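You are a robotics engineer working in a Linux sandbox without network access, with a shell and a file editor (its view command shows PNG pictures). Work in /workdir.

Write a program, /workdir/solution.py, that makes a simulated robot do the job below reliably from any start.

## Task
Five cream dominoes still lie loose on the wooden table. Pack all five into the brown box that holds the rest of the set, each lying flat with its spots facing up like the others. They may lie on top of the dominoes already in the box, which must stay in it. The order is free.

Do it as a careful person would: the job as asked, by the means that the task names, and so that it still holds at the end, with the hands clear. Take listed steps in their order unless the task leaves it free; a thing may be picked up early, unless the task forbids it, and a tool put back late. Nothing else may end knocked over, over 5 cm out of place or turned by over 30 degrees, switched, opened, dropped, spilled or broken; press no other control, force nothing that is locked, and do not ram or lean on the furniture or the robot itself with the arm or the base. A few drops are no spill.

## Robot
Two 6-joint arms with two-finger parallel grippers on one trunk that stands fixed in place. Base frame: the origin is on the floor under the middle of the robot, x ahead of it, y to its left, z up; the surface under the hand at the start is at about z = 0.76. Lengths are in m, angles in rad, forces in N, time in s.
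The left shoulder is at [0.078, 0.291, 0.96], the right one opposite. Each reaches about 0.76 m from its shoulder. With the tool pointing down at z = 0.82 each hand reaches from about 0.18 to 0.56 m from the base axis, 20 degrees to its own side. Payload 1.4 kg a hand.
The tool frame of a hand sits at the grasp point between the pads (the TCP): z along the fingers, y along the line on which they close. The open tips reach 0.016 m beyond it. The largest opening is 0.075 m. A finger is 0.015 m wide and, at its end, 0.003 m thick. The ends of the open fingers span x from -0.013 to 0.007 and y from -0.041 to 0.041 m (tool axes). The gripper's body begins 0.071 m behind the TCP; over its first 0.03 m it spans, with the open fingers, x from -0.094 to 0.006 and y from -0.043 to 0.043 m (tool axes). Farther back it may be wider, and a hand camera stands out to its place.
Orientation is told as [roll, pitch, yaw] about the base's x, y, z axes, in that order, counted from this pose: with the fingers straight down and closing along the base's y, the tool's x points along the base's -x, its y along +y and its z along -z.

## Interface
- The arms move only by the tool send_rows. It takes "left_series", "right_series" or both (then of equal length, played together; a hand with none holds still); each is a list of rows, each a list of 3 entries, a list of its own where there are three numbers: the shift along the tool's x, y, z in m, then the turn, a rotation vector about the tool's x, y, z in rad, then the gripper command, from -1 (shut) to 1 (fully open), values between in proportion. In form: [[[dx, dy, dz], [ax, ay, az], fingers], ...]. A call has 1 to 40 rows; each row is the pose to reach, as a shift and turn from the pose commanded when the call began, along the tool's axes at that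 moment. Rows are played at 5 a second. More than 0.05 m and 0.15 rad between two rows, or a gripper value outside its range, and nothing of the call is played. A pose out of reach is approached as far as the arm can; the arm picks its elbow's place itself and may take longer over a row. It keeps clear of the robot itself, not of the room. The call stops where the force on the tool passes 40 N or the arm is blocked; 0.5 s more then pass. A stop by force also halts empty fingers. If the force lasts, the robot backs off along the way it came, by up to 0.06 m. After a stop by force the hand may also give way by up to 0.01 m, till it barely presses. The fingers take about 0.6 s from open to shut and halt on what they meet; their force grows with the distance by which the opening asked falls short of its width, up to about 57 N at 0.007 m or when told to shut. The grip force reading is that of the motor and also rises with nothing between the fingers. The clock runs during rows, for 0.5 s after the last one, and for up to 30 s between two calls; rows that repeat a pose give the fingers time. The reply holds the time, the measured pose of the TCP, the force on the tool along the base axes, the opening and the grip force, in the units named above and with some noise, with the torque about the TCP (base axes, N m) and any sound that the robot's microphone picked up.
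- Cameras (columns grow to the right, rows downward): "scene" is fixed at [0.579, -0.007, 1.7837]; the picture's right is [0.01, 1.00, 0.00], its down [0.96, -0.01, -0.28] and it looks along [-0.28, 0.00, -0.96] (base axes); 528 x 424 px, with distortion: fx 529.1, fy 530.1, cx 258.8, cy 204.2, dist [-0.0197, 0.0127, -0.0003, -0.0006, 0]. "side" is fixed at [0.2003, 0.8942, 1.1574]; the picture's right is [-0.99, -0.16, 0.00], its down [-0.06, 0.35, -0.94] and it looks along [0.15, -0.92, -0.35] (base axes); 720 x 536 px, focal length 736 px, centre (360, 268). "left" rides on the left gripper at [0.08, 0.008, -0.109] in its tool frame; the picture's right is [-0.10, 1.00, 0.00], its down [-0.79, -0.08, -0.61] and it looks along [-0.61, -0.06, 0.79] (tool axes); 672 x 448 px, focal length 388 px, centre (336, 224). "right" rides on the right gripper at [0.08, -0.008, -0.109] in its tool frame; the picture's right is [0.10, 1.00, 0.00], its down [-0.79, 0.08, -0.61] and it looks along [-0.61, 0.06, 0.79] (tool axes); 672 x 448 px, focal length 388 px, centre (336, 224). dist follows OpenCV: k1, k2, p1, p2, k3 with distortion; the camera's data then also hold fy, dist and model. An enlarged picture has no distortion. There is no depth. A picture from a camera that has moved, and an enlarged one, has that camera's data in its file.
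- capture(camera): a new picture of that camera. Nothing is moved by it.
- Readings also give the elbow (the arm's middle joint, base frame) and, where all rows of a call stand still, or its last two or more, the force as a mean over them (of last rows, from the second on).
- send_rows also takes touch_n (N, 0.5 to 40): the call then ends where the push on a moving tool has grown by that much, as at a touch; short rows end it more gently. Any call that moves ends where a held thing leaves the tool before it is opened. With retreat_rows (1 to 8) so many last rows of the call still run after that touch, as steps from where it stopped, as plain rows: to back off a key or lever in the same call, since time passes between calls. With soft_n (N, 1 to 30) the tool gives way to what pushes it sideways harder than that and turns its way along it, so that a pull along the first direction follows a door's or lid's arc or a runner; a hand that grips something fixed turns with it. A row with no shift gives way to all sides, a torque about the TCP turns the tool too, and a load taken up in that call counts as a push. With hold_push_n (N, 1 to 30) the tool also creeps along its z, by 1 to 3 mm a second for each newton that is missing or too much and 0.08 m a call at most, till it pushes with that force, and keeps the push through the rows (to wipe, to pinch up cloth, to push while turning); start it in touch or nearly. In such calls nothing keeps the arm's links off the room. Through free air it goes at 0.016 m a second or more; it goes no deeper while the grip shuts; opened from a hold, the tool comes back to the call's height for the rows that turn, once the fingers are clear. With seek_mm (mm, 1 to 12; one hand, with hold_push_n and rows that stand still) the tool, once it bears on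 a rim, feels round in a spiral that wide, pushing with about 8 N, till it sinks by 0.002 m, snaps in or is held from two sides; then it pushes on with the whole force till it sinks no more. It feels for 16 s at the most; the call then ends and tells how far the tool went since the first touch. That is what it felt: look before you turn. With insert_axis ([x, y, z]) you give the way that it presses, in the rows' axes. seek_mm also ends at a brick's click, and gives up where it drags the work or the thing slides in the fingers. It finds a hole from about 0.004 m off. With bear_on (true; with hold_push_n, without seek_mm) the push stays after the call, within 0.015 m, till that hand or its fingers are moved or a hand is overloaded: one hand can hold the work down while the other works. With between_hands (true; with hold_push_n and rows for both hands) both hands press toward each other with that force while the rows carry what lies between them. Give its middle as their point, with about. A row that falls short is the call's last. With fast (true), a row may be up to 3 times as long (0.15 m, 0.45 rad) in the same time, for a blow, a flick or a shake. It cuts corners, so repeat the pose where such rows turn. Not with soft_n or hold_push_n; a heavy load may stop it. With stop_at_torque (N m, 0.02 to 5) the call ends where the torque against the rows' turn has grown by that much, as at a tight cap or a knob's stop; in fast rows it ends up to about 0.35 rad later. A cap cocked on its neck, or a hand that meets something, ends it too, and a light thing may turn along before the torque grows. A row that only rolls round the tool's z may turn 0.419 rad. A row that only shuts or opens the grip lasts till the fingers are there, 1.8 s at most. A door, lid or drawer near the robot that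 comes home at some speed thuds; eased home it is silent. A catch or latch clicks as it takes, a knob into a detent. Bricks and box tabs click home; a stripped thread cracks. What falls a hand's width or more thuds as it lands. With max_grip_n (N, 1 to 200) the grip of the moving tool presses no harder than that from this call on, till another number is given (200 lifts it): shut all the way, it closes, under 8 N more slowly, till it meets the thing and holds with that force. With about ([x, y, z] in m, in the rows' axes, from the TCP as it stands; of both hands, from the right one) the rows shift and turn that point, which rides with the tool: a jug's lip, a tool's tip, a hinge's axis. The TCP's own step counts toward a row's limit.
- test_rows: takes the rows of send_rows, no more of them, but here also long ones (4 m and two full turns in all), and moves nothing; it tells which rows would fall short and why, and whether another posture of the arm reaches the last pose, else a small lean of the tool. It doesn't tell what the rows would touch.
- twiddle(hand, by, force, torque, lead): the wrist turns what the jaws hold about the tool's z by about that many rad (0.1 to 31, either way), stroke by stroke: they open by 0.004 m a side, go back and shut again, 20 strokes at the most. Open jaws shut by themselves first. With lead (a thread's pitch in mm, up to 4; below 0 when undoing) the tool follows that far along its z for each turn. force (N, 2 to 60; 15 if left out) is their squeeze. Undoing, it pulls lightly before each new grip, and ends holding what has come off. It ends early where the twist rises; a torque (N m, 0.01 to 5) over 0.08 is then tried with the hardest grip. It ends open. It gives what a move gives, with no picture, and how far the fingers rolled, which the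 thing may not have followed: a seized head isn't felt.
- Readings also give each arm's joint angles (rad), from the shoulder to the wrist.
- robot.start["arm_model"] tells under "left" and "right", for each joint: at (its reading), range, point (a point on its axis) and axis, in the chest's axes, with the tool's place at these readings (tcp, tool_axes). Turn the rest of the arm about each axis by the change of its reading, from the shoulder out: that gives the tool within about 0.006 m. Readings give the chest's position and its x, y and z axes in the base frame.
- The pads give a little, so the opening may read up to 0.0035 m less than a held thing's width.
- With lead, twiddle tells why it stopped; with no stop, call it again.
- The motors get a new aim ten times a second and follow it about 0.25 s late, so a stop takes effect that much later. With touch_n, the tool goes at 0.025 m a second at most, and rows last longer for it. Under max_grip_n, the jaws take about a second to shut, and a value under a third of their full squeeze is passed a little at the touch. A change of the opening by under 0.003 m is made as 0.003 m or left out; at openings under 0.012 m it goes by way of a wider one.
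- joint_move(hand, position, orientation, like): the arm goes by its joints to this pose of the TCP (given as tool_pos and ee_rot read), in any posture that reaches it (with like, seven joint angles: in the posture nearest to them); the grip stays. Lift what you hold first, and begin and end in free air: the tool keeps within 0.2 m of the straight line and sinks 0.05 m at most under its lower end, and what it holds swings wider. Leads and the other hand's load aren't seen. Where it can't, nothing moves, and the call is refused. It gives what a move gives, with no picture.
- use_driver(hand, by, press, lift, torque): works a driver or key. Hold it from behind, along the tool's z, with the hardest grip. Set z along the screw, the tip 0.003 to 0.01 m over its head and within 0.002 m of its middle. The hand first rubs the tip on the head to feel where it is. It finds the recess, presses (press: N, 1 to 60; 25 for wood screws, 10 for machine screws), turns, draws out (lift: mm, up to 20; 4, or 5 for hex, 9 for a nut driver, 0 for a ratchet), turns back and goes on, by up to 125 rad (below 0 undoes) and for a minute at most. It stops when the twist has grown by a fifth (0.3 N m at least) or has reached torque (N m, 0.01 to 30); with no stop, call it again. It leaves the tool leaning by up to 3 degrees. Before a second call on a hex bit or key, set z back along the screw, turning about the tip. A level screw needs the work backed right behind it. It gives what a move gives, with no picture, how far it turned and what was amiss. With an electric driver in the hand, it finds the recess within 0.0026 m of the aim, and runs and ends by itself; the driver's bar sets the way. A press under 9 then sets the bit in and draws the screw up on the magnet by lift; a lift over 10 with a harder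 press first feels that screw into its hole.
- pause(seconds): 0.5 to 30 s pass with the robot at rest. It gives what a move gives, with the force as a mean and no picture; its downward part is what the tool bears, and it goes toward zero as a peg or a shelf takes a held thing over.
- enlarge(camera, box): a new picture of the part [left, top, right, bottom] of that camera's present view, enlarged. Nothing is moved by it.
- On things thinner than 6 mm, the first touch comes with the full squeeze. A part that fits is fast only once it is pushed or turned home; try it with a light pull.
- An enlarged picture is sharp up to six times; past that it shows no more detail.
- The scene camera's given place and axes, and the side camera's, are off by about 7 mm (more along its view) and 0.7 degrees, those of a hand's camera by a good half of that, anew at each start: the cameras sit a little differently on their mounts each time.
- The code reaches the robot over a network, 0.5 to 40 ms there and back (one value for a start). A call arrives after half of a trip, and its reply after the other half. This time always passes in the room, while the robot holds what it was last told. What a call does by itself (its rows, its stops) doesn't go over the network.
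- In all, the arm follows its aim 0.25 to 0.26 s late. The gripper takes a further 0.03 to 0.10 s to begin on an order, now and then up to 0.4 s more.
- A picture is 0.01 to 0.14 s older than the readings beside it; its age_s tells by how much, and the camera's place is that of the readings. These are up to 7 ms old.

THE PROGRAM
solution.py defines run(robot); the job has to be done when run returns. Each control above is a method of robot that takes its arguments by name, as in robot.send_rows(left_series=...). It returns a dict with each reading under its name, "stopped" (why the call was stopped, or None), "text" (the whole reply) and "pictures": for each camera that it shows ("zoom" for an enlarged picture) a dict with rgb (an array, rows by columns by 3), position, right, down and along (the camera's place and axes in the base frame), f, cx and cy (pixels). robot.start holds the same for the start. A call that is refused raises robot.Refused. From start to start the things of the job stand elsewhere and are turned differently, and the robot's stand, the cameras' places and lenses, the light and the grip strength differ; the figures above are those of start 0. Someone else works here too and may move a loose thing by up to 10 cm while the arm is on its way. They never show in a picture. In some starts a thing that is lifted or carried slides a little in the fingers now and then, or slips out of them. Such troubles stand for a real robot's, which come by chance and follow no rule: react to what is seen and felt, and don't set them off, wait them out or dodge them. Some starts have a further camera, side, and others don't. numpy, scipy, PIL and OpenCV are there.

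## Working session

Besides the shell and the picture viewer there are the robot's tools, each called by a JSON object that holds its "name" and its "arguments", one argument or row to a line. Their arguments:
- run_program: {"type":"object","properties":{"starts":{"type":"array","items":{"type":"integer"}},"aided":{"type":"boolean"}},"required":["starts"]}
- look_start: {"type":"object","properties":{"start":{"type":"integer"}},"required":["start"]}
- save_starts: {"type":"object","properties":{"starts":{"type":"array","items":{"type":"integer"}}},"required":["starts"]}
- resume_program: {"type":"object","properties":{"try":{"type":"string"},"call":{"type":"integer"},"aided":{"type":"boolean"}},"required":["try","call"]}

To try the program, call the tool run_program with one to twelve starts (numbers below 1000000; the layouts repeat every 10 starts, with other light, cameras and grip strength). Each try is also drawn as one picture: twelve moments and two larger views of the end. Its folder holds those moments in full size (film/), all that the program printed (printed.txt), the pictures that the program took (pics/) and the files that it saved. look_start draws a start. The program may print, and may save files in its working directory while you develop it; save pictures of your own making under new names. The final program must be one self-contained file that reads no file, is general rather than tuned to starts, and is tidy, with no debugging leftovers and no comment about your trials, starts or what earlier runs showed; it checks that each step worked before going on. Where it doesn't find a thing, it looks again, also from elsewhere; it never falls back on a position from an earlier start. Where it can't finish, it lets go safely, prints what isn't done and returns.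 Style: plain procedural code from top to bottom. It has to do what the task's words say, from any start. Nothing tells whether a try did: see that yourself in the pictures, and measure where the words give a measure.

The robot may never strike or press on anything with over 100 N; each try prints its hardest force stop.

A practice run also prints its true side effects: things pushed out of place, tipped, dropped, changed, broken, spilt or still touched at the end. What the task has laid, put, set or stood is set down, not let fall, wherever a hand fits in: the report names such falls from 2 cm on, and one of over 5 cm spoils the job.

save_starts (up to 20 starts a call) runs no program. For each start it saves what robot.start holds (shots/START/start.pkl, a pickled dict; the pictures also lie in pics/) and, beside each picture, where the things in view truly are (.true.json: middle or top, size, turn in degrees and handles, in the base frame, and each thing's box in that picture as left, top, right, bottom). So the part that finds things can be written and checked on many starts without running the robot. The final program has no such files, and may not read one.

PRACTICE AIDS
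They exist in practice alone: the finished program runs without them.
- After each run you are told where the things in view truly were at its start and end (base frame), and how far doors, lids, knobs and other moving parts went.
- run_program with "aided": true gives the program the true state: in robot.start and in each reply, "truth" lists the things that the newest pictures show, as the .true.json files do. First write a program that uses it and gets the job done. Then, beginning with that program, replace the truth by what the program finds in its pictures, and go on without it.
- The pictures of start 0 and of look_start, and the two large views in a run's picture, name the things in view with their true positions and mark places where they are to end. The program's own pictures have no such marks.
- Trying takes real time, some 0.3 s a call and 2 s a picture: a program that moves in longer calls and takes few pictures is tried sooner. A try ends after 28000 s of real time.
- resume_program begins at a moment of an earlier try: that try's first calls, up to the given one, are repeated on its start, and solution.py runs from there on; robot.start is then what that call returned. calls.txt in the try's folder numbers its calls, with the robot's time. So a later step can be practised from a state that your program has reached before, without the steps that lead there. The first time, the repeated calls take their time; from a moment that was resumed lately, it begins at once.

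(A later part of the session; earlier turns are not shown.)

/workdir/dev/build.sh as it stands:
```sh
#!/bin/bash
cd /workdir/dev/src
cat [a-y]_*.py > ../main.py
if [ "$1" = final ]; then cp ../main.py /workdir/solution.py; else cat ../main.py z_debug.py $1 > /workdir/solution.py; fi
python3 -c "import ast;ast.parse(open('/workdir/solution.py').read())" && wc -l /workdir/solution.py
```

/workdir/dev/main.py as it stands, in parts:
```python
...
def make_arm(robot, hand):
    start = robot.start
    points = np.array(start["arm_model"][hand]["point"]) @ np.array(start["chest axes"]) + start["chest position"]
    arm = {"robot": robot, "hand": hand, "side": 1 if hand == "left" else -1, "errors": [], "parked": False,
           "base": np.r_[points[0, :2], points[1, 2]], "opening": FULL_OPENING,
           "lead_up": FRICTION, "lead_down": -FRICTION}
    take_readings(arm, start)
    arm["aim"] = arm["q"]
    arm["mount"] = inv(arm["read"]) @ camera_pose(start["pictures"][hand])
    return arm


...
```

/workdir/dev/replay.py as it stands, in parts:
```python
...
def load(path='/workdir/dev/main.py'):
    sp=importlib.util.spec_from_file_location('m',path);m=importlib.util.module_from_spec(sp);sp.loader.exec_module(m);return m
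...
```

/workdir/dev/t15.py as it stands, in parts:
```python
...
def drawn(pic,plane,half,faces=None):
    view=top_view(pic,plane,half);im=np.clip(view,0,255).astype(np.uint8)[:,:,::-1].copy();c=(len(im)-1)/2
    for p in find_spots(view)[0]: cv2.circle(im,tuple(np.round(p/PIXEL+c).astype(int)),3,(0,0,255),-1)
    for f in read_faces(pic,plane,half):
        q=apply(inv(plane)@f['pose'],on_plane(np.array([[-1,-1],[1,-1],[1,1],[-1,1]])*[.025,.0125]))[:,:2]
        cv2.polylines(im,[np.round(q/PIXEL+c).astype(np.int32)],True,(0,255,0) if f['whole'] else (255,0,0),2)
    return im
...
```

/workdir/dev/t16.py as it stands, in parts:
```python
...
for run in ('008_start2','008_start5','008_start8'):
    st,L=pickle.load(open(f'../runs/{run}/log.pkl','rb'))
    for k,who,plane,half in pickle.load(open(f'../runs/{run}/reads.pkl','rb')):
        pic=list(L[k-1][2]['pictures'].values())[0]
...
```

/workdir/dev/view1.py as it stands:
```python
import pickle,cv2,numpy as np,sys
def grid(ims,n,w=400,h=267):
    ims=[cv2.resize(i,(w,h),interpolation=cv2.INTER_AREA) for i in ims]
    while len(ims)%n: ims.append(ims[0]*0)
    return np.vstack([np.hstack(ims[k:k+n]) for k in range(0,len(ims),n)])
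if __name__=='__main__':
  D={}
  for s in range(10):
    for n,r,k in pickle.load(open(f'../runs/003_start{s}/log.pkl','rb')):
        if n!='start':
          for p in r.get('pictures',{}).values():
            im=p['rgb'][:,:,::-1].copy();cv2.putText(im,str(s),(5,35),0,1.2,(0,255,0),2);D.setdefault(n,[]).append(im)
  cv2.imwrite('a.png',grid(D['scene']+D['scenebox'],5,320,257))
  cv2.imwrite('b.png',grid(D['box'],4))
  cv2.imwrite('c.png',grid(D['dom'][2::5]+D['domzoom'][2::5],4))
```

```bash
cd /workdir/runs; for s in 3 13 14; do echo; grep -vE "settle|calib|survey" 014_start$s/trace.txt | cut -c1-200; done
```

```text
[ 27.0 #23] look_in_box True err [-6.2 13.1 -1.9] [ 1.3 -1.5  0.4] bend 1.03 tipz 877.5 checked 18 ours []
[ 41.2 #27] look_in_box True err [-9.4  5.2 -0.5] [-0.1 -2.4 -4.2] bend 1.14 tipz 878.2 checked 19 ours []
[ 48.5 #29] plan_packing left (6, 3) c6.6 w0.025 open 0.073 pitch 45 grasp (11 -3 7.9 y-17 t135.0) slot (450 -108 794.0 y129 t0.0) tip 0.00 gap 0.016 c0.0 cpu 0.1
[ 57.7 #32] look_at (6, 3) in glare (647 -4 770.0 y172 t0.0) tool-in-dom [ 94.3 -30.6  73.1] err [-6.2 13.1 -1.9] [ 1.3 -1.5  0.4] bend 1.28
[ 61.2 #35] look_at (6, 3) there (647 -4 770.0 y172 t0.0) tool-in-dom [130.5 -51.4  83.9] err [-8.9  9.9 -3.5] [ 1.6 -1.4 -0. ] bend 0.71
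[ 61.2 #35] plan_packing left (6, 3) c6.6 w0.025 open 0.073 pitch 45 grasp (11 -3 7.9 y-17 t135.0) slot (450 -108 794.0 y129 t0.0) tip 0.00 gap 0.016 c0.0 cpu 0.1
[ 63.6 #37] look_at (6, 3) in glare (647 -4 770.0 y172 t0.0) tool-in-dom [ 96.  -29.9  68.1] err [-8.9  9.9 -3.5] [ 1.6 -1.4 -0. ] bend 1.26
[ 63.6 #37] plan_packing left (6, 3) c6.6 w0.025 open 0.073 pitch 45 grasp (11 -3 7.9 y-17 t135.0) slot (450 -108 794.0 y129 t0.0) tip 0.00 gap 0.016 c0.0 cpu 0.1
[ 72.2 #44] look_at (6, 3) in glare (647 -4 770.0 y172 t0.0) tool-in-dom [ 9.1 -3.9 25.5] err [-8.9  9.9 -3.5] [ 1.6 -1.4 -0. ] bend 0.54
[ 76.3 #49] look_at (6, 3) in glare (647 -4 770.0 y172 t0.0) tool-in-dom [ 8.5 -2.4 29.4] err [-8.9  9.9 -3.5] [ 1.6 -1.4 -0. ] bend 0.53
[ 83.0 #56] look_at (6, 3) in glare (647 -4 770.0 y172 t0.0) tool-in-dom [ 3.7 -1.1 -6.4] err [-8.9  9.9 -3.5] [ 1.6 -1.4 -0. ] bend 0.54
[ 85.1 #59] look_at (6, 3) in glare (647 -4 770.0 y172 t0.0) tool-in-dom [ 4.2 -1.6 -7.5] err [-8.9  9.9 -3.5] [ 1.6 -1.4 -0. ] bend 0.54
[ 94.1 #65] look_at_held False [-2.   0.  13.9] pitch -45.0 roll 0.0 w0.0239
[ 97.6 #67] look_at_held True [-8.1 -0.3 16.6] pitch -45.2 roll 0.1 w0.0239
[ 97.6 #67] look_in_box True err [-5.4 16.9 -7.9] [ 2.  -1.  -0.2] bend 1.32 tipz 804.8 checked 19 ours []
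[ 99.5 #69] look_at_held True [-7.8 -0.2 16.2] pitch -45.2 roll -0.0 w0.0239
[ 99.5 #69] look_in_box True err [-5.1 16.9 -6.7] [ 1.9 -1.1 -0.5] bend 1.37 tipz 790.4 checked 19 ours []
[106.6 #74] look_in_box True err [-5.7 16.4 -7.8] [ 1.9 -1.3 -0.6] bend 1.37 tipz 825.0 checked 19 ours ['(451 -109 794.0 y-51 t0.0)']
[116.7 #79] !! All five dominoes are packed.
[116.7 #79] end

[ 27.4 #24] look_in_box True err [ 3.4 -2.6 -2. ] [ 1.2 -1.7  0.6] bend 0.88 tipz 877.0 checked 13 ours []
[ 41.4 #28] look_in_box True err [  0.7 -10.5  -0.2] [-0.5 -2.4 -4.7] bend 1.19 tipz 877.8 checked 15 ours []
[ 46.3 #30] look_in_box True err [ -2.1 -11.6   0.8] [-0.6 -1.7 -4.3] bend 1.04 tipz 879.9 checked 17 ours []
[ 57.7 #33] plan_packing left (6, 3) c6.7 w0.025 open 0.073 pitch 50 grasp (-12 4 7.3 y163 t130.0) slot (461 -124 794.0 y-51 t0.0) tip 0.00 gap 0.016 c0.0 cpu 0.1
[ 66.5 #36] look_at (6, 3) in glare (657 -18 770.0 y-8 t0.0) tool-in-dom [-110.1   34.    74.1] err [ 3.4 -2.6 -2. ] [ 1.2 -1.7  0.6] bend 1.50
[ 70.6 #39] look_at (6, 3) there (657 -18 770.0 y-8 t0.0) tool-in-dom [-127.3   42.5   83.7] err [ 0.8 -5.7 -4.2] [ 1.4 -1.2  0.2] bend 0.64
[ 70.6 #39] plan_packing left (6, 3) c6.7 w0.025 open 0.073 pitch 50 grasp (-12 4 7.3 y163 t130.0) slot (461 -124 794.0 y-51 t0.0) tip 0.00 gap 0.016 c0.0 cpu 0.1
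[ 73.6 #41] look_at (6, 3) in glare (657 -18 770.0 y-8 t0.0) tool-in-dom [-113.    36.2   64.4] err [ 0.8 -5.7 -4.2] [ 1.4 -1.2  0.2] bend 1.49
[ 73.6 #41] plan_packing left (6, 3) c6.7 w0.025 open 0.073 pitch 50 grasp (-12 4 7.3 y163 t130.0) slot (461 -124 794.0 y-51 t0.0) tip 0.00 gap 0.016 c0.0 cpu 0.1
[ 77.7 #43] look_at (6, 3) in glare (657 -18 770.0 y-8 t0.0) tool-in-dom [-8.2  0.6 31.6] err [ 0.8 -5.7 -4.2] [ 1.4 -1.2  0.2] bend 0.76
[ 82.5 #48] look_at (6, 3) in glare (657 -18 770.0 y-8 t0.0) tool-in-dom [-5.   0.5 -8.1] err [ 0.8 -5.7 -4.2] [ 1.4 -1.2  0.2] bend 0.76
[ 86.6 #49] !! Setback: the domino is not between the fingers
[ 98.8 #57] plan_packing left (6, 3) c2.9 w0.025 open 0.061 pitch 35 grasp (-9 0 8.8 y180 t145.0) slot (461 -123 794.0 y-51 t0.0) tip 0.00 gap 0.016 c0.0 cpu 0.1
[107.1 #59] look_at (6, 3) in glare (611 56 770.0 y-7 t0.0) tool-in-dom [-75.6   5.6  70.3] err [ 0.8 -5.7 -4.2] [ 1.4 -1.2  0.2] bend 1.24
[110.7 #62] look_at (6, 3) there (611 56 770.0 y-7 t0.0) tool-in-dom [-101.4   22.9   84.7] err [ 0.5 -6.2 -3.3] [ 1.  -1.7  0.4] bend 0.67
[110.7 #62] plan_packing left (6, 3) c2.9 w0.025 open 0.061 pitch 35 grasp (-9 0 8.8 y180 t145.0) slot (461 -123 794.0 y-51 t0.0) tip 0.00 gap 0.016 c0.0 cpu 0.1
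[113.3 #64] look_at (6, 3) in glare (611 56 770.0 y-7 t0.0) tool-in-dom [-73.3   4.4  71. ] err [ 0.5 -6.2 -3.3] [ 1.  -1.7  0.4] bend 1.23
[113.3 #64] plan_packing left (6, 3) c2.9 w0.025 open 0.061 pitch 35 grasp (-9 0 8.8 y180 t145.0) slot (461 -123 794.0 y-51 t0.0) tip 0.00 gap 0.016 c0.0 cpu 0.1
[116.5 #66] look_at (6, 3) in glare (611 56 770.0 y-7 t0.0) tool-in-dom [-10.8   1.   31.1] err [ 0.5 -6.2 -3.3] [ 1.  -1.7  0.4] bend 0.85
[120.3 #70] look_at (6, 3) in glare (611 56 770.0 y-7 t0.0) tool-in-dom [-4.5  0.6 -7.8] err [ 0.5 -6.2 -3.3] [ 1.  -1.7  0.4] bend 0.83
[126.5 #74] look_at_held False [-1.7  0.  12.2] pitch -35.0 roll 0.0 w0.0240
[130.0 #76] look_at_held True [-6.2 -0.3 13.3] pitch -33.7 roll 0.2 w0.0240
[130.0 #76] look_in_box True err [ 4.8  1.7 -6.8] [ 1.9 -1.1  0.1] bend 1.03 tipz 803.7 checked 17 ours []
[136.3 #83] look_at_held True [-6.2 -0.3 13.3] pitch -33.8 roll 0.2 w0.0240
[136.3 #83] look_in_box True err [ 4.8  1.4 -6.1] [ 1.8 -1.1 -0. ] bend 1.03 tipz 790.4 checked 17 ours []
[144.7 #89] look_in_box True err [ 2.3  0.1 -6.8] [ 1.8 -1.1  0.1] bend 1.02 tipz 821.8 checked 17 ours ['(459 -124 794.0 y-51 t0.0)']
[154.7 #94] !! All five dominoes are packed.
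[154.7 #94] end

[ 28.1 #28] look_in_box True err [ 8.3 -1.9 -0.3] [ 0.3 -0.2 -3.5] bend 1.15 tipz 877.7 checked 13 ours []
[ 42.5 #32] look_in_box True err [ 6.2 -5.1 -2.7] [-0.4 -0.2 -0.6] bend 0.70 tipz 876.0 checked 19 ours []
[ 50.0 #34] plan_packing right (6, 3) c3.6 w0.025 open 0.061 pitch 35 grasp (-9 0 8.8 y180 t145.0) slot (435 98 794.0 y57 t0.0) tip 0.00 gap 0.016 c0.1 cpu 0.1
[ 57.3 #36] look_at (6, 3) there (655 -137 770.0 y-6 t0.0) tool-in-dom [-75.7  -9.6  75. ] err [ 2.1 -8.4 -1.6] [-1.  -0.3 -0.2] bend 1.05
[ 57.3 #36] plan_packing right (6, 3) c3.7 w0.025 open 0.061 pitch 40 grasp (-10 0 8.4 y180 t140.0) slot (435 98 794.0 y57 t0.0) tip 0.00 gap 0.016 c0.1 cpu 0.1
[ 60.7 #38] look_at (6, 3) in glare (655 -137 770.0 y-6 t0.0) tool-in-dom [-8.6 -2.6 30.5] err [ 2.1 -8.4 -1.6] [-1.  -0.3 -0.2] bend 0.75
[ 65.5 #43] look_at (6, 3) in glare (655 -137 770.0 y-6 t0.0) tool-in-dom [-5.8 -0.1 -8.5] err [ 2.1 -8.4 -1.6] [-1.  -0.3 -0.2] bend 0.75
[ 71.8 #47] look_at_held False [-3.4  0.  13.2] pitch -40.0 roll 0.0 w0.0238
[ 76.0 #49] look_at_held True [-2.6  0.1 12.3] pitch -38.7 roll -0.5 w0.0238
[ 76.0 #49] look_in_box True err [ 6.4 -8.6 -3.8] [ 0.2 -0.6  0.1] bend 1.34 tipz 813.2 checked 19 ours []
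[ 78.0 #51] look_at_held True [-2.6  0.1 12.3] pitch -38.7 roll -0.5 w0.0238
[ 78.0 #51] look_in_box True err [ 6.7 -9.4 -2.9] [ 0.1 -0.6  0.1] bend 1.32 tipz 791.9 checked 19 ours []
[ 84.8 #56] look_in_box True err [ 6.3 -8.5 -4. ] [ 0.1 -0.5  0.1] bend 1.30 tipz 823.0 checked 19 ours ['(435 99 794.0 y57 t0.0)']
[ 94.9 #64] !! All five dominoes are packed.
[ 94.9 #64] end
```

```bash
cd /workdir/dev; ./build.sh
```

```text
1247 /workdir/solution.py
```

{"name": "run_program", "arguments": {
  "starts": [20,21,22,23,24,25,26,27,28,29]
}}

```text
start 20: the program ran to its end; ended at 298 s after 190 calls; force stops 0; side effects: none; picture: runs/015_start20/film.png
truly, at the start (base frame, m): double nine domino middle [0.292, -0.307, 0.765], turned -77.0 degrees; domino box top [0.369, 0.031, 0.764], turned -80.0 degrees; nine six domino middle [0.521, -0.163, 0.765], turned -122.0 degrees; six three domino middle [0.536, 0.132, 0.765], turned 149.0 degrees; eight three domino middle [0.413, 0.37, 0.765], turned -47.0 degrees; eight one domino middle [0.351, 0.235, 0.765], turned 89.0 degrees; nine seven domino middle [0.337, -0.084, 0.779], turned -80.0 degrees; nine four domino middle [0.371, -0.079, 0.779], turned -80.0 degrees; double seven domino middle [0.337, -0.084, 0.769], turned -80.0 degrees; seven two domino middle [0.328, -0.031, 0.779], turned -80.0 degrees; eight six domino middle [0.37, -0.079, 0.769], turned -80.0 degrees; six five domino middle [0.362, -0.025, 0.779], turned -80.0 degrees; nine eight domino middle [0.328, -0.03, 0.769], turned -80.0 degrees; eight blank domino middle [0.404, -0.072, 0.769], turned -80.0 degrees; nine five domino middle [0.361, -0.025, 0.769], turned -80.0 degrees; double three domino middle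 [0.395, -0.019, 0.779], turned -80.0 degrees
truly, at the end (base frame, m): double nine domino middle [0.395, -0.018, 0.789], turned 100.0 degrees; domino box top [0.369, 0.031, 0.764], turned -80.0 degrees; nine six domino middle [0.368, -0.08, 0.789], turned -80.0 degrees; six three domino middle [0.333, 0.134, 0.789], turned 100.0 degrees; eight three domino middle [0.375, 0.087, 0.789], turned -80.0 degrees; eight one domino middle [0.351, 0.028, 0.789], turned 100.0 degrees
297#190 All five dominoes are packed.

start 21: the program ran to its end; ended at 636 s after 384 calls; force stops 0; side effects: none; picture: runs/015_start21/film.png
truly, at the start (base frame, m): double nine domino middle [0.286, -0.291, 0.765], turned 75.0 degrees; domino box top [0.348, 0.048, 0.764], turned 41.0 degrees; nine six domino middle [0.413, -0.304, 0.765], turned 108.0 degrees; six three domino middle [0.6, -0.02, 0.765], turned 161.0 degrees; eight three domino middle [0.41, 0.404, 0.765], turned -59.0 degrees; eight one domino middle [0.331, 0.393, 0.765], turned 144.0 degrees; seven six domino middle [0.301, -0.061, 0.779], turned 41.0 degrees; seven blank domino middle [0.278, -0.035, 0.779], turned 41.0 degrees; double five domino middle [0.256, -0.011, 0.779], turned 41.0 degrees; nine two domino middle [0.3, -0.061, 0.769], turned 41.0 degrees; four two domino middle [0.278, -0.036, 0.769], turned 41.0 degrees; eight five domino middle [0.341, -0.026, 0.779], turned 41.0 degrees; four three domino middle [0.318, -0.001, 0.779], turned 41.0 degrees; double one domino middle [0.255, -0.01, 0.769], turned 41.0 degrees; three blank domino middle [0.274, 0.051, 0.769], turned 41.0 degrees; four blank domino middle [0.296, 0.025, 0.779], turned 41.0 degrees
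truly, at the end (base frame, m): double nine domino middle [0.337, 0.062, 0.789], turned 41.0 degrees; domino box top [0.348, 0.048, 0.764], turned 41.0 degrees; nine six domino middle [0.256, -0.009, 0.789], turned -139.0 degrees; six three domino middle [0.533, 0.041, 0.765], turned 153.0 degrees; eight three domino middle [0.296, -0.058, 0.789], turned -139.0 degrees; eight one domino middle [0.439, 0.107, 0.789], turned -139.0 degrees
251#164 Setback: the domino has gone
287#187 Setback: the domino has gone
315#203 Setback: the domino has gone
341#220 Setback: the domino has gone
369#236 Setback: the domino has gone
396#252 Setback: the domino has gone
425#268 Setback: the domino has gone
452#285 Setback: the domino has gone
483#302 Setback: the domino has gone
513#318 Setback: the domino has gone
544#334 Setback: the domino has gone
572#350 Setback: the domino has gone
602#367 Setback: the domino has gone
626#381 Setback: the domino has gone
635#384 Not done: only 4 of 5 dominoes are seen packed.

start 22: the program ran to its end; ended at 305 s after 215 calls; force stops 0; side effects: none; picture: runs/015_start22/film.png
truly, at the start (base frame, m): double nine domino middle [0.321, -0.281, 0.765], turned 63.0 degrees; domino box top [0.404, 0.083, 0.764], turned -88.0 degrees; nine six domino middle [0.582, -0.114, 0.765], turned -51.0 degrees; six three domino middle [0.573, 0.089, 0.765], turned -125.0 degrees; eight three domino middle [0.504, 0.277, 0.765], turned -40.0 degrees; eight one domino middle [0.314, 0.431, 0.765], turned -23.0 degrees; nine seven domino middle [0.357, -0.027, 0.779], turned -88.0 degrees; seven six domino middle [0.349, 0.189, 0.779], turned -88.0 degrees; double seven domino middle [0.357, -0.026, 0.769], turned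 -88.0 degrees; nine four domino middle [0.391, -0.026, 0.779], turned -88.0 degrees; nine two domino middle [0.35, 0.189, 0.769], turned -88.0 degrees; seven blank domino middle [0.384, 0.19, 0.779], turned -88.0 degrees; seven two domino middle [0.355, 0.027, 0.779], turned -88.0 degrees; eight six domino middle [0.391, -0.026, 0.769], turned -88.0 degrees; four two domino middle [0.383, 0.19, 0.769], turned -88.0 degrees; nine eight domino middle [0.355, 0.028, 0.769], turned -88.0 degrees
truly, at the end (base frame, m): double nine domino middle [0.422, 0.03, 0.789], turned 92.0 degrees; domino box top [0.404, 0.083, 0.764], turned -88.0 degrees; nine six domino middle [0.354, 0.027, 0.789], turned -88.0 degrees; six three domino middle [0.351, 0.138, 0.789], turned -88.0 degrees; eight three domino middle [0.418, 0.136, 0.789], turned -88.0 degrees; eight one domino middle [0.39, -0.028, 0.789], turned -88.0 degrees; seven six domino middle [0.349, 0.189, 0.779], turned -88.0 degrees; seven blank domino middle [0.384, 0.19, 0.779], turned -88.0 degrees
304#215 All five dominoes are packed.

start 23: the program ran to its end; ended at 281 s after 193 calls; force stops 0; side effects: none; picture: runs/015_start23/film.png
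truly, at the start (base frame, m): double nine domino middle [0.383, -0.364, 0.765], turned 163.0 degrees; domino box top [0.404, -0.019, 0.764], turned -51.0 degrees; nine six domino middle [0.476, -0.345, 0.765], turned -17.0 degrees; six three domino middle [0.656, -0.008, 0.765], turned -8.0 degrees; eight three domino middle [0.374, 0.312, 0.765], turned 92.0 degrees; eight one domino middle [0.289, 0.297, 0.765], turned 8.0 degrees; nine seven domino middle [0.433, -0.135, 0.779], turned -51.0 degrees; double seven domino middle [0.432, -0.135, 0.769], turned -51.0 degrees; seven two domino middle [0.398, -0.094, 0.779], turned -51.0 degrees; nine four domino middle [0.459, -0.114, 0.779], turned -51.0 degrees; nine eight domino middle [0.398, -0.093, 0.769], turned -51.0 degrees; eight six domino middle [0.459, -0.114, 0.769], turned -51.0 degrees; double five domino middle [0.349, 0.075, 0.779], turned -51.0 degrees; six five domino middle [0.425, -0.071, 0.779], turned -51.0 degrees; seven blank domino middle [0.323, 0.054, 0.779], turned -51.0 degrees; six one domino middle [0.364, -0.051, 0.779], turned -51.0 degrees
truly, at the end (base frame, m): double nine domino middle [0.45, -0.05, 0.789], turned 129.0 degrees; domino box top [0.404, -0.019, 0.764], turned -51.0 degrees; nine six domino middle [0.459, -0.115, 0.789], turned -51.0 degrees; six three domino middle [0.391, -0.03, 0.789], turned -51.0 degrees; eight three domino middle [0.322, 0.055, 0.789], turned -51.0 degrees; eight one domino middle [0.384, 0.032, 0.789], turned -51.0 degrees
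281#193 All five dominoes are packed.

start 24: the program ran to its end; ended at 288 s after 203 calls; force stops 0; side effects: none; picture: runs/015_start24/film.png
truly, at the start (base frame, m): double nine domino middle [0.417, -0.194, 0.765], turned -116.0 degrees; domino box top [0.415, 0.048, 0.764], turned 57.0 degrees; nine six domino middle [0.563, -0.281, 0.765], turned 25.0 degrees; six three domino middle [0.65, -0.131, 0.765], turned 174.0 degrees; eight three domino middle [0.453, 0.317, 0.765], turned 119.0 degrees; eight one domino middle [0.352, 0.371, 0.765], turned -113.0 degrees; seven blank domino middle [0.371, -0.051, 0.779], turned 57.0 degrees; double five domino middle [0.343, -0.034, 0.779], turned 57.0 degrees; seven six domino middle [0.4, -0.07, 0.779], turned 57.0 degrees; four two domino middle [0.371, -0.052, 0.769], turned 57.0 degrees; double one domino middle [0.342, -0.033, 0.769], turned 57.0 degrees; double six domino middle [0.401, 0.121, 0.769], turned 57.0 degrees; nine three domino middle [0.372, 0.076, 0.769], turned 57.0 degrees; nine two domino middle [0.399, -0.07, 0.769], turned 57.0 degrees; five one domino middle [0.313, -0.015, 0.769], turned 57.0 degrees; double three domino middle [0.43, 0.102, 0.779], turned 57.0 degrees
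truly, at the end (base frame, m): double nine domino middle [0.343, -0.033, 0.789], turned -123.0 degrees; domino box top [0.415, 0.048, 0.764], turned 57.0 degrees; nine six domino middle [0.4, -0.007, 0.789], turned 57.0 degrees; six three domino middle [0.486, 0.066, 0.789], turned -123.0 degrees; eight three domino middle [0.401, 0.056, 0.789], turned 57.0 degrees; eight one domino middle [0.487, 0.131, 0.789], turned -123.0 degrees
286#203 All five dominoes are packed.

start 25: the program ran to its end; ended at 325 s after 206 calls; force stops 0; side effects: none; picture: runs/015_start25/film.png
truly, at the start (base frame, m): double nine domino middle [0.28, -0.122, 0.765], turned -124.0 degrees; domino box top [0.41, 0.077, 0.764], turned -89.0 degrees; nine six domino middle [0.555, -0.192, 0.765], turned 91.0 degrees; six three domino middle [0.563, 0.115, 0.765], turned -150.0 degrees; eight three domino middle [0.33, 0.392, 0.765], turned -17.0 degrees; eight one domino middle [0.338, 0.292, 0.765], turned 98.0 degrees; seven six domino middle [0.357, 0.184, 0.779], turned -89.0 degrees; seven blank domino middle [0.392, 0.184, 0.779], turned -89.0 degrees; nine two domino middle [0.358, 0.184, 0.769], turned -89.0 degrees; eight five domino middle [0.358, 0.131, 0.779], turned -89.0 degrees; four two domino middle [0.391, 0.184, 0.769], turned -89.0 degrees; double five domino middle [0.425, 0.185, 0.779], turned -89.0 degrees; four three domino middle [0.392, 0.131, 0.779], turned -89.0 degrees; double four domino middle [0.358, 0.13, 0.769], turned -89.0 degrees; double one domino middle [0.426, 0.185, 0.769], turned -89.0 degrees; eight two domino middle [0.392, 0.131, 0.769], turned -89.0 degrees
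truly, at the end (base frame, m): double nine domino middle [0.394, 0.132, 0.789], turned -89.0 degrees; domino box top [0.41, 0.077, 0.764], turned -89.0 degrees; nine six domino middle [0.359, 0.079, 0.789], turned 91.0 degrees; six three domino middle [0.358, 0.185, 0.789], turned 91.0 degrees; eight three domino middle [0.428, 0.076, 0.789], turned -90.0 degrees; eight one domino middle [0.427, 0.186, 0.789], turned 91.0 degrees
58#35 Setback: the domino has gone
324#206 All five dominoes are packed.

start 26: the program ran to its end; ended at 345 s after 211 calls; force stops 0; side effects: none; picture: runs/015_start26/film.png
truly, at the start (base frame, m): double nine domino middle [0.272, -0.285, 0.765], turned -104.0 degrees; domino box top [0.432, -0.024, 0.764], turned 73.0 degrees; nine six domino middle [0.438, -0.285, 0.765], turned 158.0 degrees; six three domino middle [0.598, -0.09, 0.765], turned 7.0 degrees; eight three domino middle [0.49, 0.248, 0.765], turned 10.0 degrees; eight one domino middle [0.269, 0.323, 0.765], turned 11.0 degrees; double five domino middle [0.385, -0.122, 0.779], turned 73.0 degrees; seven blank domino middle [0.416, -0.132, 0.779], turned 73.0 degrees; five one domino middle [0.351, -0.112, 0.769], turned 73.0 degrees; double one domino middle [0.384, -0.122, 0.769], turned 73.0 degrees; four two domino middle [0.417, -0.132, 0.769], turned 73.0 degrees; seven six domino middle [0.45, -0.142, 0.779], turned 73.0 degrees; nine two domino middle [0.449, -0.142, 0.769], turned 73.0 degrees; nine one domino middle [0.415, 0.094, 0.769], turned 73.0 degrees; four blank domino middle [0.4, -0.071, 0.779], turned 73.0 degrees; four three domino middle [0.433, -0.081, 0.779], turned 73.0 degrees
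truly, at the end (base frame, m): double nine domino middle [0.415, -0.131, 0.789], turned 73.0 degrees; domino box top [0.432, -0.024, 0.764], turned 73.0 degrees; nine six domino middle [0.401, -0.071, 0.789], turned -107.0 degrees; six three domino middle [0.479, 0.076, 0.789], turned 73.0 degrees; eight three domino middle [0.431, 0.033, 0.789], turned -106.0 degrees; eight one domino middle [0.497, 0.015, 0.789], turned -108.0 degrees
155#97 Setback: the domino has gone
344#211 All five dominoes are packed.

start 27: the program ran to its end; ended at 298 s after 216 calls; force stops 0; side effects: none; picture: runs/015_start27/film.png
truly, at the start (base frame, m): double nine domino middle [0.289, -0.164, 0.765], turned -3.0 degrees; domino box top [0.351, 0.069, 0.764], turned -148.0 degrees; nine six domino middle [0.496, -0.177, 0.765], turned 54.0 degrees; six three domino middle [0.593, 0.097, 0.765], turned 131.0 degrees; eight three domino middle [0.367, 0.274, 0.765], turned -2.0 degrees; eight one domino middle [0.384, 0.366, 0.765], turned 155.0 degrees; seven six domino middle [0.415, 0.169, 0.779], turned -148.0 degrees; nine one domino middle [0.286, -0.032, 0.769], turned -148.0 degrees; eight blank domino middle [0.269, -0.003, 0.769], turned -148.0 degrees; nine four domino middle [0.25, 0.026, 0.779], turned -148.0 degrees; eight five domino middle [0.37, 0.141, 0.779], turned -148.0 degrees; nine two domino middle [0.416, 0.169, 0.769], turned -148.0 degrees; double three domino middle [0.315, 0.026, 0.779], turned -148.0 degrees; seven blank domino middle [0.434, 0.14, 0.779], turned -148.0 degrees; double six domino middle [0.332, -0.003, 0.769], turned -148.0 degrees; eight six domino middle [0.25, 0.026, 0.769], turned -148.0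 degrees
truly, at the end (base frame, m): double nine domino middle [0.315, 0.028, 0.789], turned 32.0 degrees; domino box top [0.351, 0.069, 0.764], turned -148.0 degrees; nine six domino middle [0.25, 0.027, 0.789], turned 32.0 degrees; six three domino middle [0.415, 0.169, 0.789], turned -149.0 degrees; eight three domino middle [0.45, 0.113, 0.789], turned 32.0 degrees; eight one domino middle [0.342, 0.083, 0.789], turned -148.0 degrees
57#35 Setback: the domino has gone
297#216 All five dominoes are packed.

start 28: the program ran to its end; ended at 284 s after 172 calls; force stops 0; side effects: none; picture: runs/015_start28/film.png
truly, at the start (base frame, m): double nine domino middle [0.314, -0.221, 0.765], turned -28.0 degrees; domino box top [0.547, 0.048, 0.764], turned 14.0 degrees; nine six domino middle [0.398, -0.294, 0.765], turned -164.0 degrees; six three domino middle [0.568, -0.142, 0.765], turned 169.0 degrees; eight three domino middle [0.478, 0.363, 0.765], turned 102.0 degrees; eight one domino middle [0.322, 0.254, 0.765], turned 124.0 degrees; five one domino middle [0.43, 0.072, 0.769], turned 14.0 degrees; double five domino middle [0.438, 0.039, 0.779], turned 14.0 degrees; seven six domino middle [0.454, -0.027, 0.779], turned 14.0 degrees; three blank domino middle [0.483, 0.085, 0.769], turned 14.0 degrees; double one domino middle [0.438, 0.039, 0.769], turned 14.0 degrees; nine two domino middle [0.454, -0.027, 0.769], turned 14.0 degrees; seven blank domino middle [0.446, 0.007, 0.779], turned 14.0 degrees; four blank domino middle [0.49, 0.051, 0.779], turned 14.0 degrees; four two domino middle [0.446, 0.006, 0.769], turned 14.0 degrees; five four domino middle [0.491, 0.052, 0.769], turned 14.0 degrees
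truly, at the end (base frame, m): double nine domino middle [0.606, 0.048, 0.789], turned 14.0 degrees; domino box top [0.547, 0.048, 0.764], turned 14.0 degrees; nine six domino middle [0.455, -0.026, 0.789], turned -166.0 degrees; six three domino middle [0.542, 0.068, 0.789], turned -166.0 degrees; eight three domino middle [0.499, 0.019, 0.789], turned -167.0 degrees; eight one domino middle [0.437, 0.039, 0.789], turned -166.0 degrees
282#172 All five dominoes are packed.

start 29: the program ran to its end; ended at 971 s after 763 calls; force stops 0; side effects: none; picture: runs/015_start29/film.png
truly, at the start (base frame, m): double nine domino middle [0.336, -0.395, 0.765], turned 156.0 degrees; domino box top [0.386, 0.016, 0.764], turned 11.0 degrees; nine six domino middle [0.328, -0.303, 0.765], turned 6.0 degrees; six three domino middle [0.532, -0.18, 0.765], turned -67.0 degrees; eight three domino middle [0.519, 0.2, 0.765], turned -136.0 degrees; eight one domino middle [0.24, 0.226, 0.765], turned -122.0 degrees; double five domino middle [0.277, 0.011, 0.779], turned 11.0 degrees; five one domino middle [0.27, 0.045, 0.769], turned 11.0 degrees; four blank domino middle [0.33, 0.022, 0.779], turned 11.0 degrees; seven blank domino middle [0.284, -0.022, 0.779], turned 11.0 degrees; double one domino middle [0.277, 0.012, 0.769], turned 11.0 degrees; three blank domino middle [0.323, 0.056, 0.769], turned 11.0 degrees; four three domino middle [0.336, -0.012, 0.779], turned 11.0 degrees; five four domino middle [0.33, 0.022, 0.769], turned 11.0 degrees; four two domino middle [0.284, -0.022, 0.769], turned 11.0 degrees; seven six domino middle [0.291, -0.055, 0.779], turned 11.0 degrees
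truly, at the end (base frame, m): double nine domino middle [0.336, -0.011, 0.789], turned -168.0 degrees; domino box top [0.386, 0.016, 0.764], turned 11.0 degrees; nine six domino middle [0.276, 0.01, 0.789], turned 11.0 degrees; six three domino middle [0.293, -0.053, 0.789], turned 11.0 degrees; eight three domino middle [0.436, 0.042, 0.789], turned -169.0 degrees; eight one domino middle [0.219, 0.255, 0.765], turned -58.0 degrees
54#32 Setback: the domino has gone
277#200 Setback: the hand does not get to where it should
342#270 Setback: the domino has gone
410#342 Setback: the hand does not get to where it should
450#371 Setback: the domino is not between the fingers
513#422 Setback: the hand does not get to where it should
578#473 Setback: the hand does not get to where it should
645#524 Setback: the hand does not get to where it should
686#546 Setback: no domino shows there
741#592 Setback: the hand does not get to where it should
796#640 Setback: the hand does not get to where it should
828#659 Setback: no grasp settles
893#710 Setback: the hand does not get to where it should
956#759 Setback: the hand does not get to where it should
971#763 Not done: only 4 of 5 dominoes are seen packed.
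```

```bash
cd /workdir/runs; awk -F'#' '{split($2,a,"]"); if (a[1]>=150 && a[1]<=205) print}' 015_start21/trace.txt | grep -v settle | cut -c1-210; echo; awk -F'#' '{split($2,a,"]"); if (a[1]>=150 && a[1]<=375) print}' 015_start29/trace.txt | cut -c1-210
```

```text
[223.5 #150] look_in_box True err [-1.3 -2.6 -5. ] [-0.  -2.6 -1.1] bend 1.16 tipz 824.2 checked 18 ours ['(295 -62 794.0 y41 t0.0)']
[237.8 #159] survey box (345 43 784.0 y41 t0.0) faces 19 loose [(None, '(595 -25 770.0 y-18 t0.0)')]
[237.8 #159] plan_packing right None c8.8 w0.025 open 0.073 pitch 35 grasp (-8 -3 8.8 y-163 t145.0) slot (418 41 794.0 y41 t0.0) tip 0.00 gap 0.008 c0.8 cpu 0.3
[248.0 #162] look_at (6, 3) there (595 -25 770.0 y-18 t0.0) tool-in-dom [-71.  -29.3  70.2] err [ -4.2 -10.3  -5.3] [ 1.4 -1.5 -4.5] bend 1.04
[248.0 #162] plan_packing right (6, 3) c5.8 w0.025 open 0.073 pitch 35 grasp (-8 -3 8.8 y-163 t145.0) slot (418 41 794.0 y41 t0.0) tip 0.00 gap 0.008 c0.8 cpu 0.2
[251.2 #164] look_at (6, 3) gone (595 -25 770.0 y-18 t0.0) tool-in-dom [-8.  -2.5 31. ] err [ -4.2 -10.3  -5.3] [ 1.4 -1.5 -4.5] bend 0.60
[251.2 #164] !! Setback: the domino has gone
[260.4 #172] survey box (345 43 784.0 y41 t0.0) faces 19 loose [(None, '(527 36 770.0 y-27 t0.0)')]
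[260.4 #172] plan_packing left None c6.8 w0.025 open 0.049 pitch 20 grasp (-4 0 9.3 y180 t160.0) slot (418 41 794.0 y41 t0.0) tip 0.00 gap 0.008 c1.7 cpu 0.3
[268.9 #174] look_at None there (527 36 770.0 y-27 t0.0) tool-in-dom [-47.1   7.4  71.1] err [-5.1 -0.4 -0.9] [-0.5 -1.9 -1.5] bend 0.96
[272.1 #177] look_at None there (527 36 770.0 y-27 t0.0) tool-in-dom [-92.9  -3.7  90.1] err [-4.1 -5.6  1.1] [-0.6 -1.4 -1.4] bend 0.66
[276.7 #179] look_at (6, 3) there (527 36 770.0 y-27 t0.0) tool-in-dom [-67.8 -62.8  92.1] err [-6.1 -0.4  0.8] [-0.3 -1.9 -1.5] bend 0.63
[276.7 #179] plan_packing left (6, 3) c3.8 w0.025 open 0.049 pitch 20 grasp (-4 0 9.3 y180 t160.0) slot (418 41 794.0 y41 t0.0) tip 0.00 gap 0.008 c1.7 cpu 0.2
[281.3 #181] look_at (6, 3) there (527 36 770.0 y-27 t0.0) tool-in-dom [-45.4  -2.7  70.5] err [-6.2 -2.6 -1.5] [-0.3 -2.  -1.7] bend 0.95
[281.3 #181] plan_packing left (6, 3) c3.8 w0.025 open 0.049 pitch 20 grasp (-4 0 9.3 y180 t160.0) slot (418 41 794.0 y41 t0.0) tip 0.00 gap 0.008 c1.7 cpu 0.2
[285.0 #184] look_at (6, 3) there (527 36 770.0 y-27 t0.0) tool-in-dom [-10.3   1.9  30.8] err [-5.2 -0.3 -0.7] [-0.4 -2.1 -1.6] bend 0.73
[287.9 #187] look_at (6, 3) gone (527 36 770.0 y-27 t0.0) tool-in-dom [-4.8  0.6 -7.9] err [-5.2 -0.3 -0.7] [-0.4 -2.1 -1.6] bend 0.74
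[287.9 #187] !! Setback: the domino has gone
[297.4 #194] survey box (345 43 784.0 y41 t0.0) faces 19 loose [((6, 3), '(527 36 770.0 y-27 t0.0)')]
[297.4 #194] plan_packing left (6, 3) c6.2 w0.025 open 0.061 pitch 30 grasp (6 0 9.1 y180 t150.0) slot (418 41 794.0 y41 t0.0) tip 0.00 gap 0.008 c1.9 cpu 0.3
[305.7 #196] look_at (6, 3) in glare (527 36 770.0 y-27 t0.0) tool-in-dom [-52.    0.5  70. ] err [-5.2 -0.3 -0.7] [-0.4 -2.1 -1.6] bend 1.31
[309.3 #199] look_at (6, 3) there (527 36 770.0 y-27 t0.0) tool-in-dom [-91.8  -4.6  90.2] err [-4.1 -5.6  1.1] [-0.6 -1.4 -1.4] bend 0.64
[309.3 #199] plan_packing left (6, 3) c6.2 w0.025 open 0.061 pitch 30 grasp (6 0 9.1 y180 t150.0) slot (418 41 794.0 y41 t0.0) tip 0.00 gap 0.008 c1.9 cpu 0.2
[312.1 #201] look_at (6, 3) in glare (527 36 770.0 y-27 t0.0) tool-in-dom [-48.3   0.   74.1] err [-5.3 -3.2 -0.9] [-0.6 -1.9 -1.6] bend 1.30
[312.1 #201] plan_packing left (6, 3) c6.2 w0.025 open 0.061 pitch 30 grasp (6 0 9.1 y180 t150.0) slot (418 41 794.0 y41 t0.0) tip 0.00 gap 0.008 c1.9 cpu 0.2
[315.1 #203] look_at (6, 3) gone (527 36 770.0 y-27 t0.0) tool-in-dom [ 3.2  0.7 30.5] err [-5.3 -3.2 -0.9] [-0.6 -1.9 -1.6] bend 1.03
[315.1 #203] !! Setback: the domino has gone

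[223.7 #150] settle n=2 miss [ 0.9 -0.2  0.8]
[223.7 #151] look_at_held True [2.3 0.2 8.4] pitch 0.0 roll 0.0 w0.0242
[223.7 #151] look_in_box True err [ 14.1 -25.   -2.1] [ 4.  -1.4 -0.7] bend 1.63 tipz 792.8 checked 19 ours ['(444 31 794.0 y-168 t0.0)']
[226.3 #153] settle n=1 miss [ 0.4  1.  -0. ]
[231.5 #157] look_in_box True err [ 14.9 -23.2  -2.5] [ 3.9 -1.4 -0.7] bend 1.61 tipz 826.3 checked 19 ours ['(302 -64 794.0 y-168 t0.0)']
[239.3 #163] survey box (395 3 784.0 y12 t0.0) faces 20 loose [(None, '(219 -90 770.0 y-81 t0.0)'), ((8, 1), '(249 212 770.0 y58 t0.0)')]
[239.3 #163] plan_packing left (8, 1) c2.6 w0.025 open 0.049 pitch 0 grasp (1 0 8.0 y180 t180.0) slot (398 -11 794.0 y12 t0.0) tip 0.00 gap 0.016 c1.9 cpu 0.4
[244.5 #165] look_at (8, 1) there (249 212 770.0 y58 t0.0) tool-in-dom [-20.4  36.9  79.1] err [  5.5 -17.2   1.1] [-0.6 -0.9 -2.8] bend 2.32
[244.5 #165] plan_packing left (8, 1) c2.6 w0.025 open 0.049 pitch 0 grasp (1 0 8.0 y180 t180.0) slot (398 -11 794.0 y12 t0.0) tip 0.00 gap 0.016 c1.9 cpu 0.2
[250.9 #171] settle n=5 miss [-28.1   5.8  41.2]
[250.9 #172] look_at (8, 1) there (249 212 770.0 y58 t0.0) tool-in-dom [-21.6  41.9  71.6] err [  5.1 -17.4   1.5] [-0.7 -0.9 -2.9] bend 2.34
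[256.5 #178] settle n=5 miss [-38.3   7.7  50.4]
[256.5 #179] look_at (8, 1) there (249 212 770.0 y58 t0.0) tool-in-dom [-25.1  51.   80.4] err [  5.4 -17.7   1.4] [-0.6 -0.9 -3. ] bend 2.34
[262.0 #185] settle n=5 miss [-37.3   7.2  52.2]
[262.0 #186] look_at (8, 1) there (249 212 770.0 y58 t0.0) tool-in-dom [-25.3  50.   81.7] err [  5.5 -18.2   0.9] [-0.8 -0.6 -2.9] bend 2.33
[269.3 #192] settle n=5 miss [-39.    7.1  61.2]
[269.3 #193] look_at (8, 1) there (249 212 770.0 y58 t0.0) tool-in-dom [-26.2  52.2  91.4] err [  4.9 -17.9   1. ] [-0.7 -0.8 -2.8] bend 2.31
[277.2 #199] settle n=5 miss [-40.    7.7  60.8]
[277.2 #200] look_at (8, 1) there (249 212 770.0 y58 t0.0) tool-in-dom [-25.8  52.2  91.3] err [  5.5 -18.1   1.5] [-0.6 -0.7 -2.7] bend 2.31
[277.2 #200] !! Setback: the hand does not get to where it should
[280.6 #205] survey box (395 3 784.0 y12 t0.0) faces 20 loose [((8, 1), '(249 212 770.0 y58 t0.0)')]
[280.6 #205] plan_packing left (8, 1) c5.6 w0.025 open 0.049 pitch 10 grasp (12 0 8.9 y180 t170.0) slot (405 -45 794.0 y12 t0.0) tip 0.00 gap 0.008 c1.3 cpu 0.4
[285.4 #207] look_at (8, 1) there (249 212 770.0 y58 t0.0) tool-in-dom [-4.2 47.4 78.2] err [  4.5 -17.7   1.1] [-0.3 -1.  -2.7] bend 2.35
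[285.4 #207] plan_packing left (8, 1) c5.6 w0.025 open 0.049 pitch 10 grasp (12 0 8.9 y180 t170.0) slot (405 -45 794.0 y12 t0.0) tip 0.00 gap 0.008 c1.3 cpu 0.2
[292.9 #213] settle n=5 miss [5.2 9.  3.7]
[292.9 #214] look_at (8, 1) there (249 212 770.0 y58 t0.0) tool-in-dom [13.8 18.6 34.1] err [  4.4 -16.4   1.5] [-0.4 -1.1 -2.8] bend 2.37
[299.0 #220] settle n=5 miss [5.3 8.5 3.3]
[299.0 #221] look_at (8, 1) there (249 212 770.0 y58 t0.0) tool-in-dom [12.3 17.1 33.2] err [  4.4 -16.8   1.4] [-0.6 -1.2 -3. ] bend 2.37
[305.1 #227] settle n=5 miss [4.7 9.1 3.6]
[305.1 #228] look_at (8, 1) there (249 212 770.0 y58 t0.0) tool-in-dom [12.8 18.2 33.6] err [  4.4 -16.7   1.4] [-0.6 -1.  -2.9] bend 2.37
[311.2 #234] settle n=5 miss [5.8 9.1 4. ]
[311.2 #235] look_at (8, 1) there (249 212 770.0 y58 t0.0) tool-in-dom [13.9 17.1 34. ] err [  4.7 -16.3   1.4] [-0.6 -1.1 -2.9] bend 2.37
[318.1 #241] settle n=5 miss [0.3 9.2 2.3]
[318.1 #242] look_at (8, 1) there (249 212 770.0 y58 t0.0) tool-in-dom [16.8  5.1 -5.3] err [  5.1 -15.4   1.7] [-0.6 -1.3 -2.9] bend 2.37
[324.2 #248] settle n=5 miss [-0.5 10.4  1.3]
[324.2 #249] look_at (8, 1) there (249 212 770.0 y58 t0.0) tool-in-dom [16.3  6.  -6.5] err [  5.2 -15.7   2. ] [-0.6 -1.3 -2.9] bend 2.37
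[330.3 #255] settle n=5 miss [0.6 9.6 2.2]
[330.3 #256] look_at (8, 1) there (249 212 770.0 y58 t0.0) tool-in-dom [16.2  5.  -6. ] err [  5.1 -15.8   1.8] [-0.6 -1.2 -2.9] bend 2.37
[336.4 #262] settle n=5 miss [0.3 9.  2.4]
[336.4 #263] look_at (8, 1) there (249 212 770.0 y58 t0.0) tool-in-dom [15.7  5.  -5.4] err [  4.9 -15.7   1.9] [-0.5 -1.3 -2.9] bend 2.38
[342.5 #269] settle n=5 miss [-0.7 10.4  1.2]
[342.5 #270] look_at (8, 1) gone (249 212 770.0 y58 t0.0) tool-in-dom [16.4  6.5 -6.8] err [  4.9 -15.7   1.9] [-0.5 -1.3 -2.9] bend 2.38
[342.5 #270] !! Setback: the domino has gone
[348.9 #277] survey box (395 4 784.0 y12 t0.0) faces 20 loose [((8, 1), '(245 215 770.0 y66 t0.0)')]
[348.9 #277] plan_packing left (8, 1) c6.9 w0.025 open 0.049 pitch 5 grasp (13 0 8.5 y180 t175.0) slot (405 -45 794.0 y12 t0.0) tip 0.00 gap 0.008 c1.5 cpu 0.3
[353.6 #279] look_at (8, 1) there (245 215 770.0 y66 t0.0) tool-in-dom [ 4.2 41.4 79.7] err [  5.2 -18.2   1.6] [-0.1 -0.9 -2.8] bend 2.35
[353.6 #279] plan_packing left (8, 1) c6.9 w0.025 open 0.049 pitch 5 grasp (13 0 8.5 y180 t175.0) slot (405 -45 794.0 y12 t0.0) tip 0.00 gap 0.008 c1.5 cpu 0.2
[361.0 #285] settle n=5 miss [3.7 7.5 3.2]
[361.0 #286] look_at (8, 1) there (245 215 770.0 y66 t0.0) tool-in-dom [12.6 17.4 33.8] err [  5.4 -17.    2.2] [-0.4 -1.  -2.8] bend 2.38
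[367.1 #292] settle n=5 miss [5.  7.4 3.7]
[367.1 #293] look_at (8, 1) there (245 215 770.0 y66 t0.0) tool-in-dom [12.  15.9 33.3] err [  5.2 -17.1   1.8] [-0.6 -1.  -3. ] bend 2.38
[373.2 #299] settle n=5 miss [5.5 8.2 4. ]
[373.2 #300] look_at (8, 1) there (245 215 770.0 y66 t0.0) tool-in-dom [13.3 15.5 34.1] err [  5.3 -16.9   2. ] [-0.6 -0.9 -2.8] bend 2.38
[379.3 #306] settle n=5 miss [5.2 7.8 3.8]
[379.3 #307] look_at (8, 1) there (245 215 770.0 y66 t0.0) tool-in-dom [12.4 15.6 33.9] err [  5.2 -17.    2.1] [-0.6 -0.9 -2.9] bend 2.38
[386.2 #313] settle n=5 miss [0.5 7.2 2.6]
[386.2 #314] look_at (8, 1) there (245 215 770.0 y66 t0.0) tool-in-dom [15.3  2.8 -5.1] err [  5.4 -16.3   2.3] [-0.5 -1.3 -3. ] bend 2.38
[392.3 #320] settle n=5 miss [-0.2  7.1  2.4]
[392.3 #321] look_at (8, 1) there (245 215 770.0 y66 t0.0) tool-in-dom [14.7  3.2 -5.6] err [  5.7 -16.    2.2] [-0.5 -1.2 -2.8] bend 2.38
[398.2 #327] settle n=5 miss [-1.3  7.6  1.9]
[398.2 #328] look_at (8, 1) there (245 215 770.0 y66 t0.0) tool-in-dom [13.7  4.7 -5.9] err [  5.5 -16.5   2.4] [-0.7 -1.3 -3.1] bend 2.39
[404.1 #334] settle n=5 miss [-1.4  7.8  2.5]
[404.1 #335] look_at (8, 1) there (245 215 770.0 y66 t0.0) tool-in-dom [14.9  4.9 -5.6] err [  5.5 -16.1   2.2] [-0.6 -1.2 -2.9] bend 2.39
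[410.2 #341] settle n=5 miss [-1.5  7.9  1.7]
[410.2 #342] look_at (8, 1) there (245 215 770.0 y66 t0.0) tool-in-dom [14.5  4.9 -6.2] err [  5.5 -16.1   2.3] [-0.7 -1.2 -3. ] bend 2.39
[410.2 #342] !! Setback: the hand does not get to where it should
[416.3 #350] survey box (395 3 784.0 y12 t0.0) faces 20 loose [(None, '(224 -90 770.0 y113 t0.0)'), ((8, 1), '(245 215 770.0 y66 t0.0)')]
[416.3 #350] plan_packing right (8, 1) c9.8 w0.025 open 0.049 pitch 20 grasp (9 0 9.3 y180 t160.0) slot (458 -34 794.0 y12 t0.0) tip 0.00 gap 0.008 c0.9 cpu 0.6
[429.0 #353] look_at (8, 1) there (245 215 770.0 y66 t0.0) tool-in-dom [-35.2 -13.   66.3] err [ 22.9 -32.2 -10.9] [ 4.4 -2.7 -3.1] bend 0.78
[429.0 #353] plan_packing right (8, 1) c10.5 w0.025 open 0.075 pitch 35 grasp (-16 -11 8.8 y-146 t145.0) slot (458 -34 794.0 y12 t0.0) tip 0.00 gap 0.008 c1.0 cpu 0.2
[432.3 #355] look_at (8, 1) there (245 215 770.0 y66 t0.0) tool-in-dom [-74.8 -35.2  66.6] err [ 16.4 -30.6 -13.3] [ 3.8 -3.1 -2.7] bend 1.43
[432.3 #355] plan_packing right (8, 1) c10.5 w0.025 open 0.075 pitch 35 grasp (-16 -11 8.8 y-146 t145.0) slot (458 -34 794.0 y12 t0.0) tip 0.00 gap 0.008 c1.0 cpu 0.2
[435.6 #357] look_at (8, 1) there (245 215 770.0 y66 t0.0) tool-in-dom [-16.3 -14.8  30.1] err [ 23.7 -32.4 -13.7] [ 3.7 -3.4 -2.9] bend 1.14
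[437.8 #359] settle n=1 miss [ 1.1 -0.8  0.5]
[437.8 #360] look_at (8, 1) there (245 215 770.0 y66 t0.0) tool-in-dom [-18.8  -7.7  29.2] err [ 21.5 -31.5 -14.9] [ 4.  -3.2 -2.6] bend 1.16
[440.7 #362] settle n=1 miss [0.1 0.6 0.2]
[440.7 #363] look_at (8, 1) there (245 215 770.0 y66 t0.0) tool-in-dom [-11.9  -9.6  -6.6] err [ 22.6 -32.2 -13.8] [ 4.  -3.  -2.5] bend 1.17
[446.2 #369] settle n=5 miss [ 1.  -1.   0.1]
[446.2 #370] look_at (8, 1) there (245 215 770.0 y66 t0.0) tool-in-dom [-12.7  -9.6  -7.9] err [ 22.5 -32.  -13.7] [ 3.8 -3.1 -2.7] bend 1.17
[450.4 #371] !! Setback: the domino is not between the fingers
```

```bash
cd /workdir/dev; cat > looks.py <<'E'
import pickle,sys
from main import *
from t15 import drawn
from view1 import grid
ims=[]
for a in sys.argv[1:]:
    run,ks=a.split(':');ks=[int(k) for k in ks.split(',')]
    st,L=pickle.load(open(f'../runs/{run}/log.pkl','rb'));R=pickle.load(open(f'../runs/{run}/reads.pkl','rb'))
    for k in ks:
        k,c,plane,half=[r for r in R if r[0]==k][0]
        pic=list(L[k-1][2]['pictures'].values())[0];im=pic['rgb'][:,:,::-1].copy();cv2.putText(im,f'{run[4:]} {k}',(5,30),0,1,(0,255,0),2)
        ims.append(im);ims.append(drawn(pic,plane,min(half,0.06) if c!='look_in_box' else half))
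cv2.imwrite('a.png',grid(ims,4,420,300))
E
python3 looks.py 015_start21:164,187,203,220
```

```text
(no output)
```

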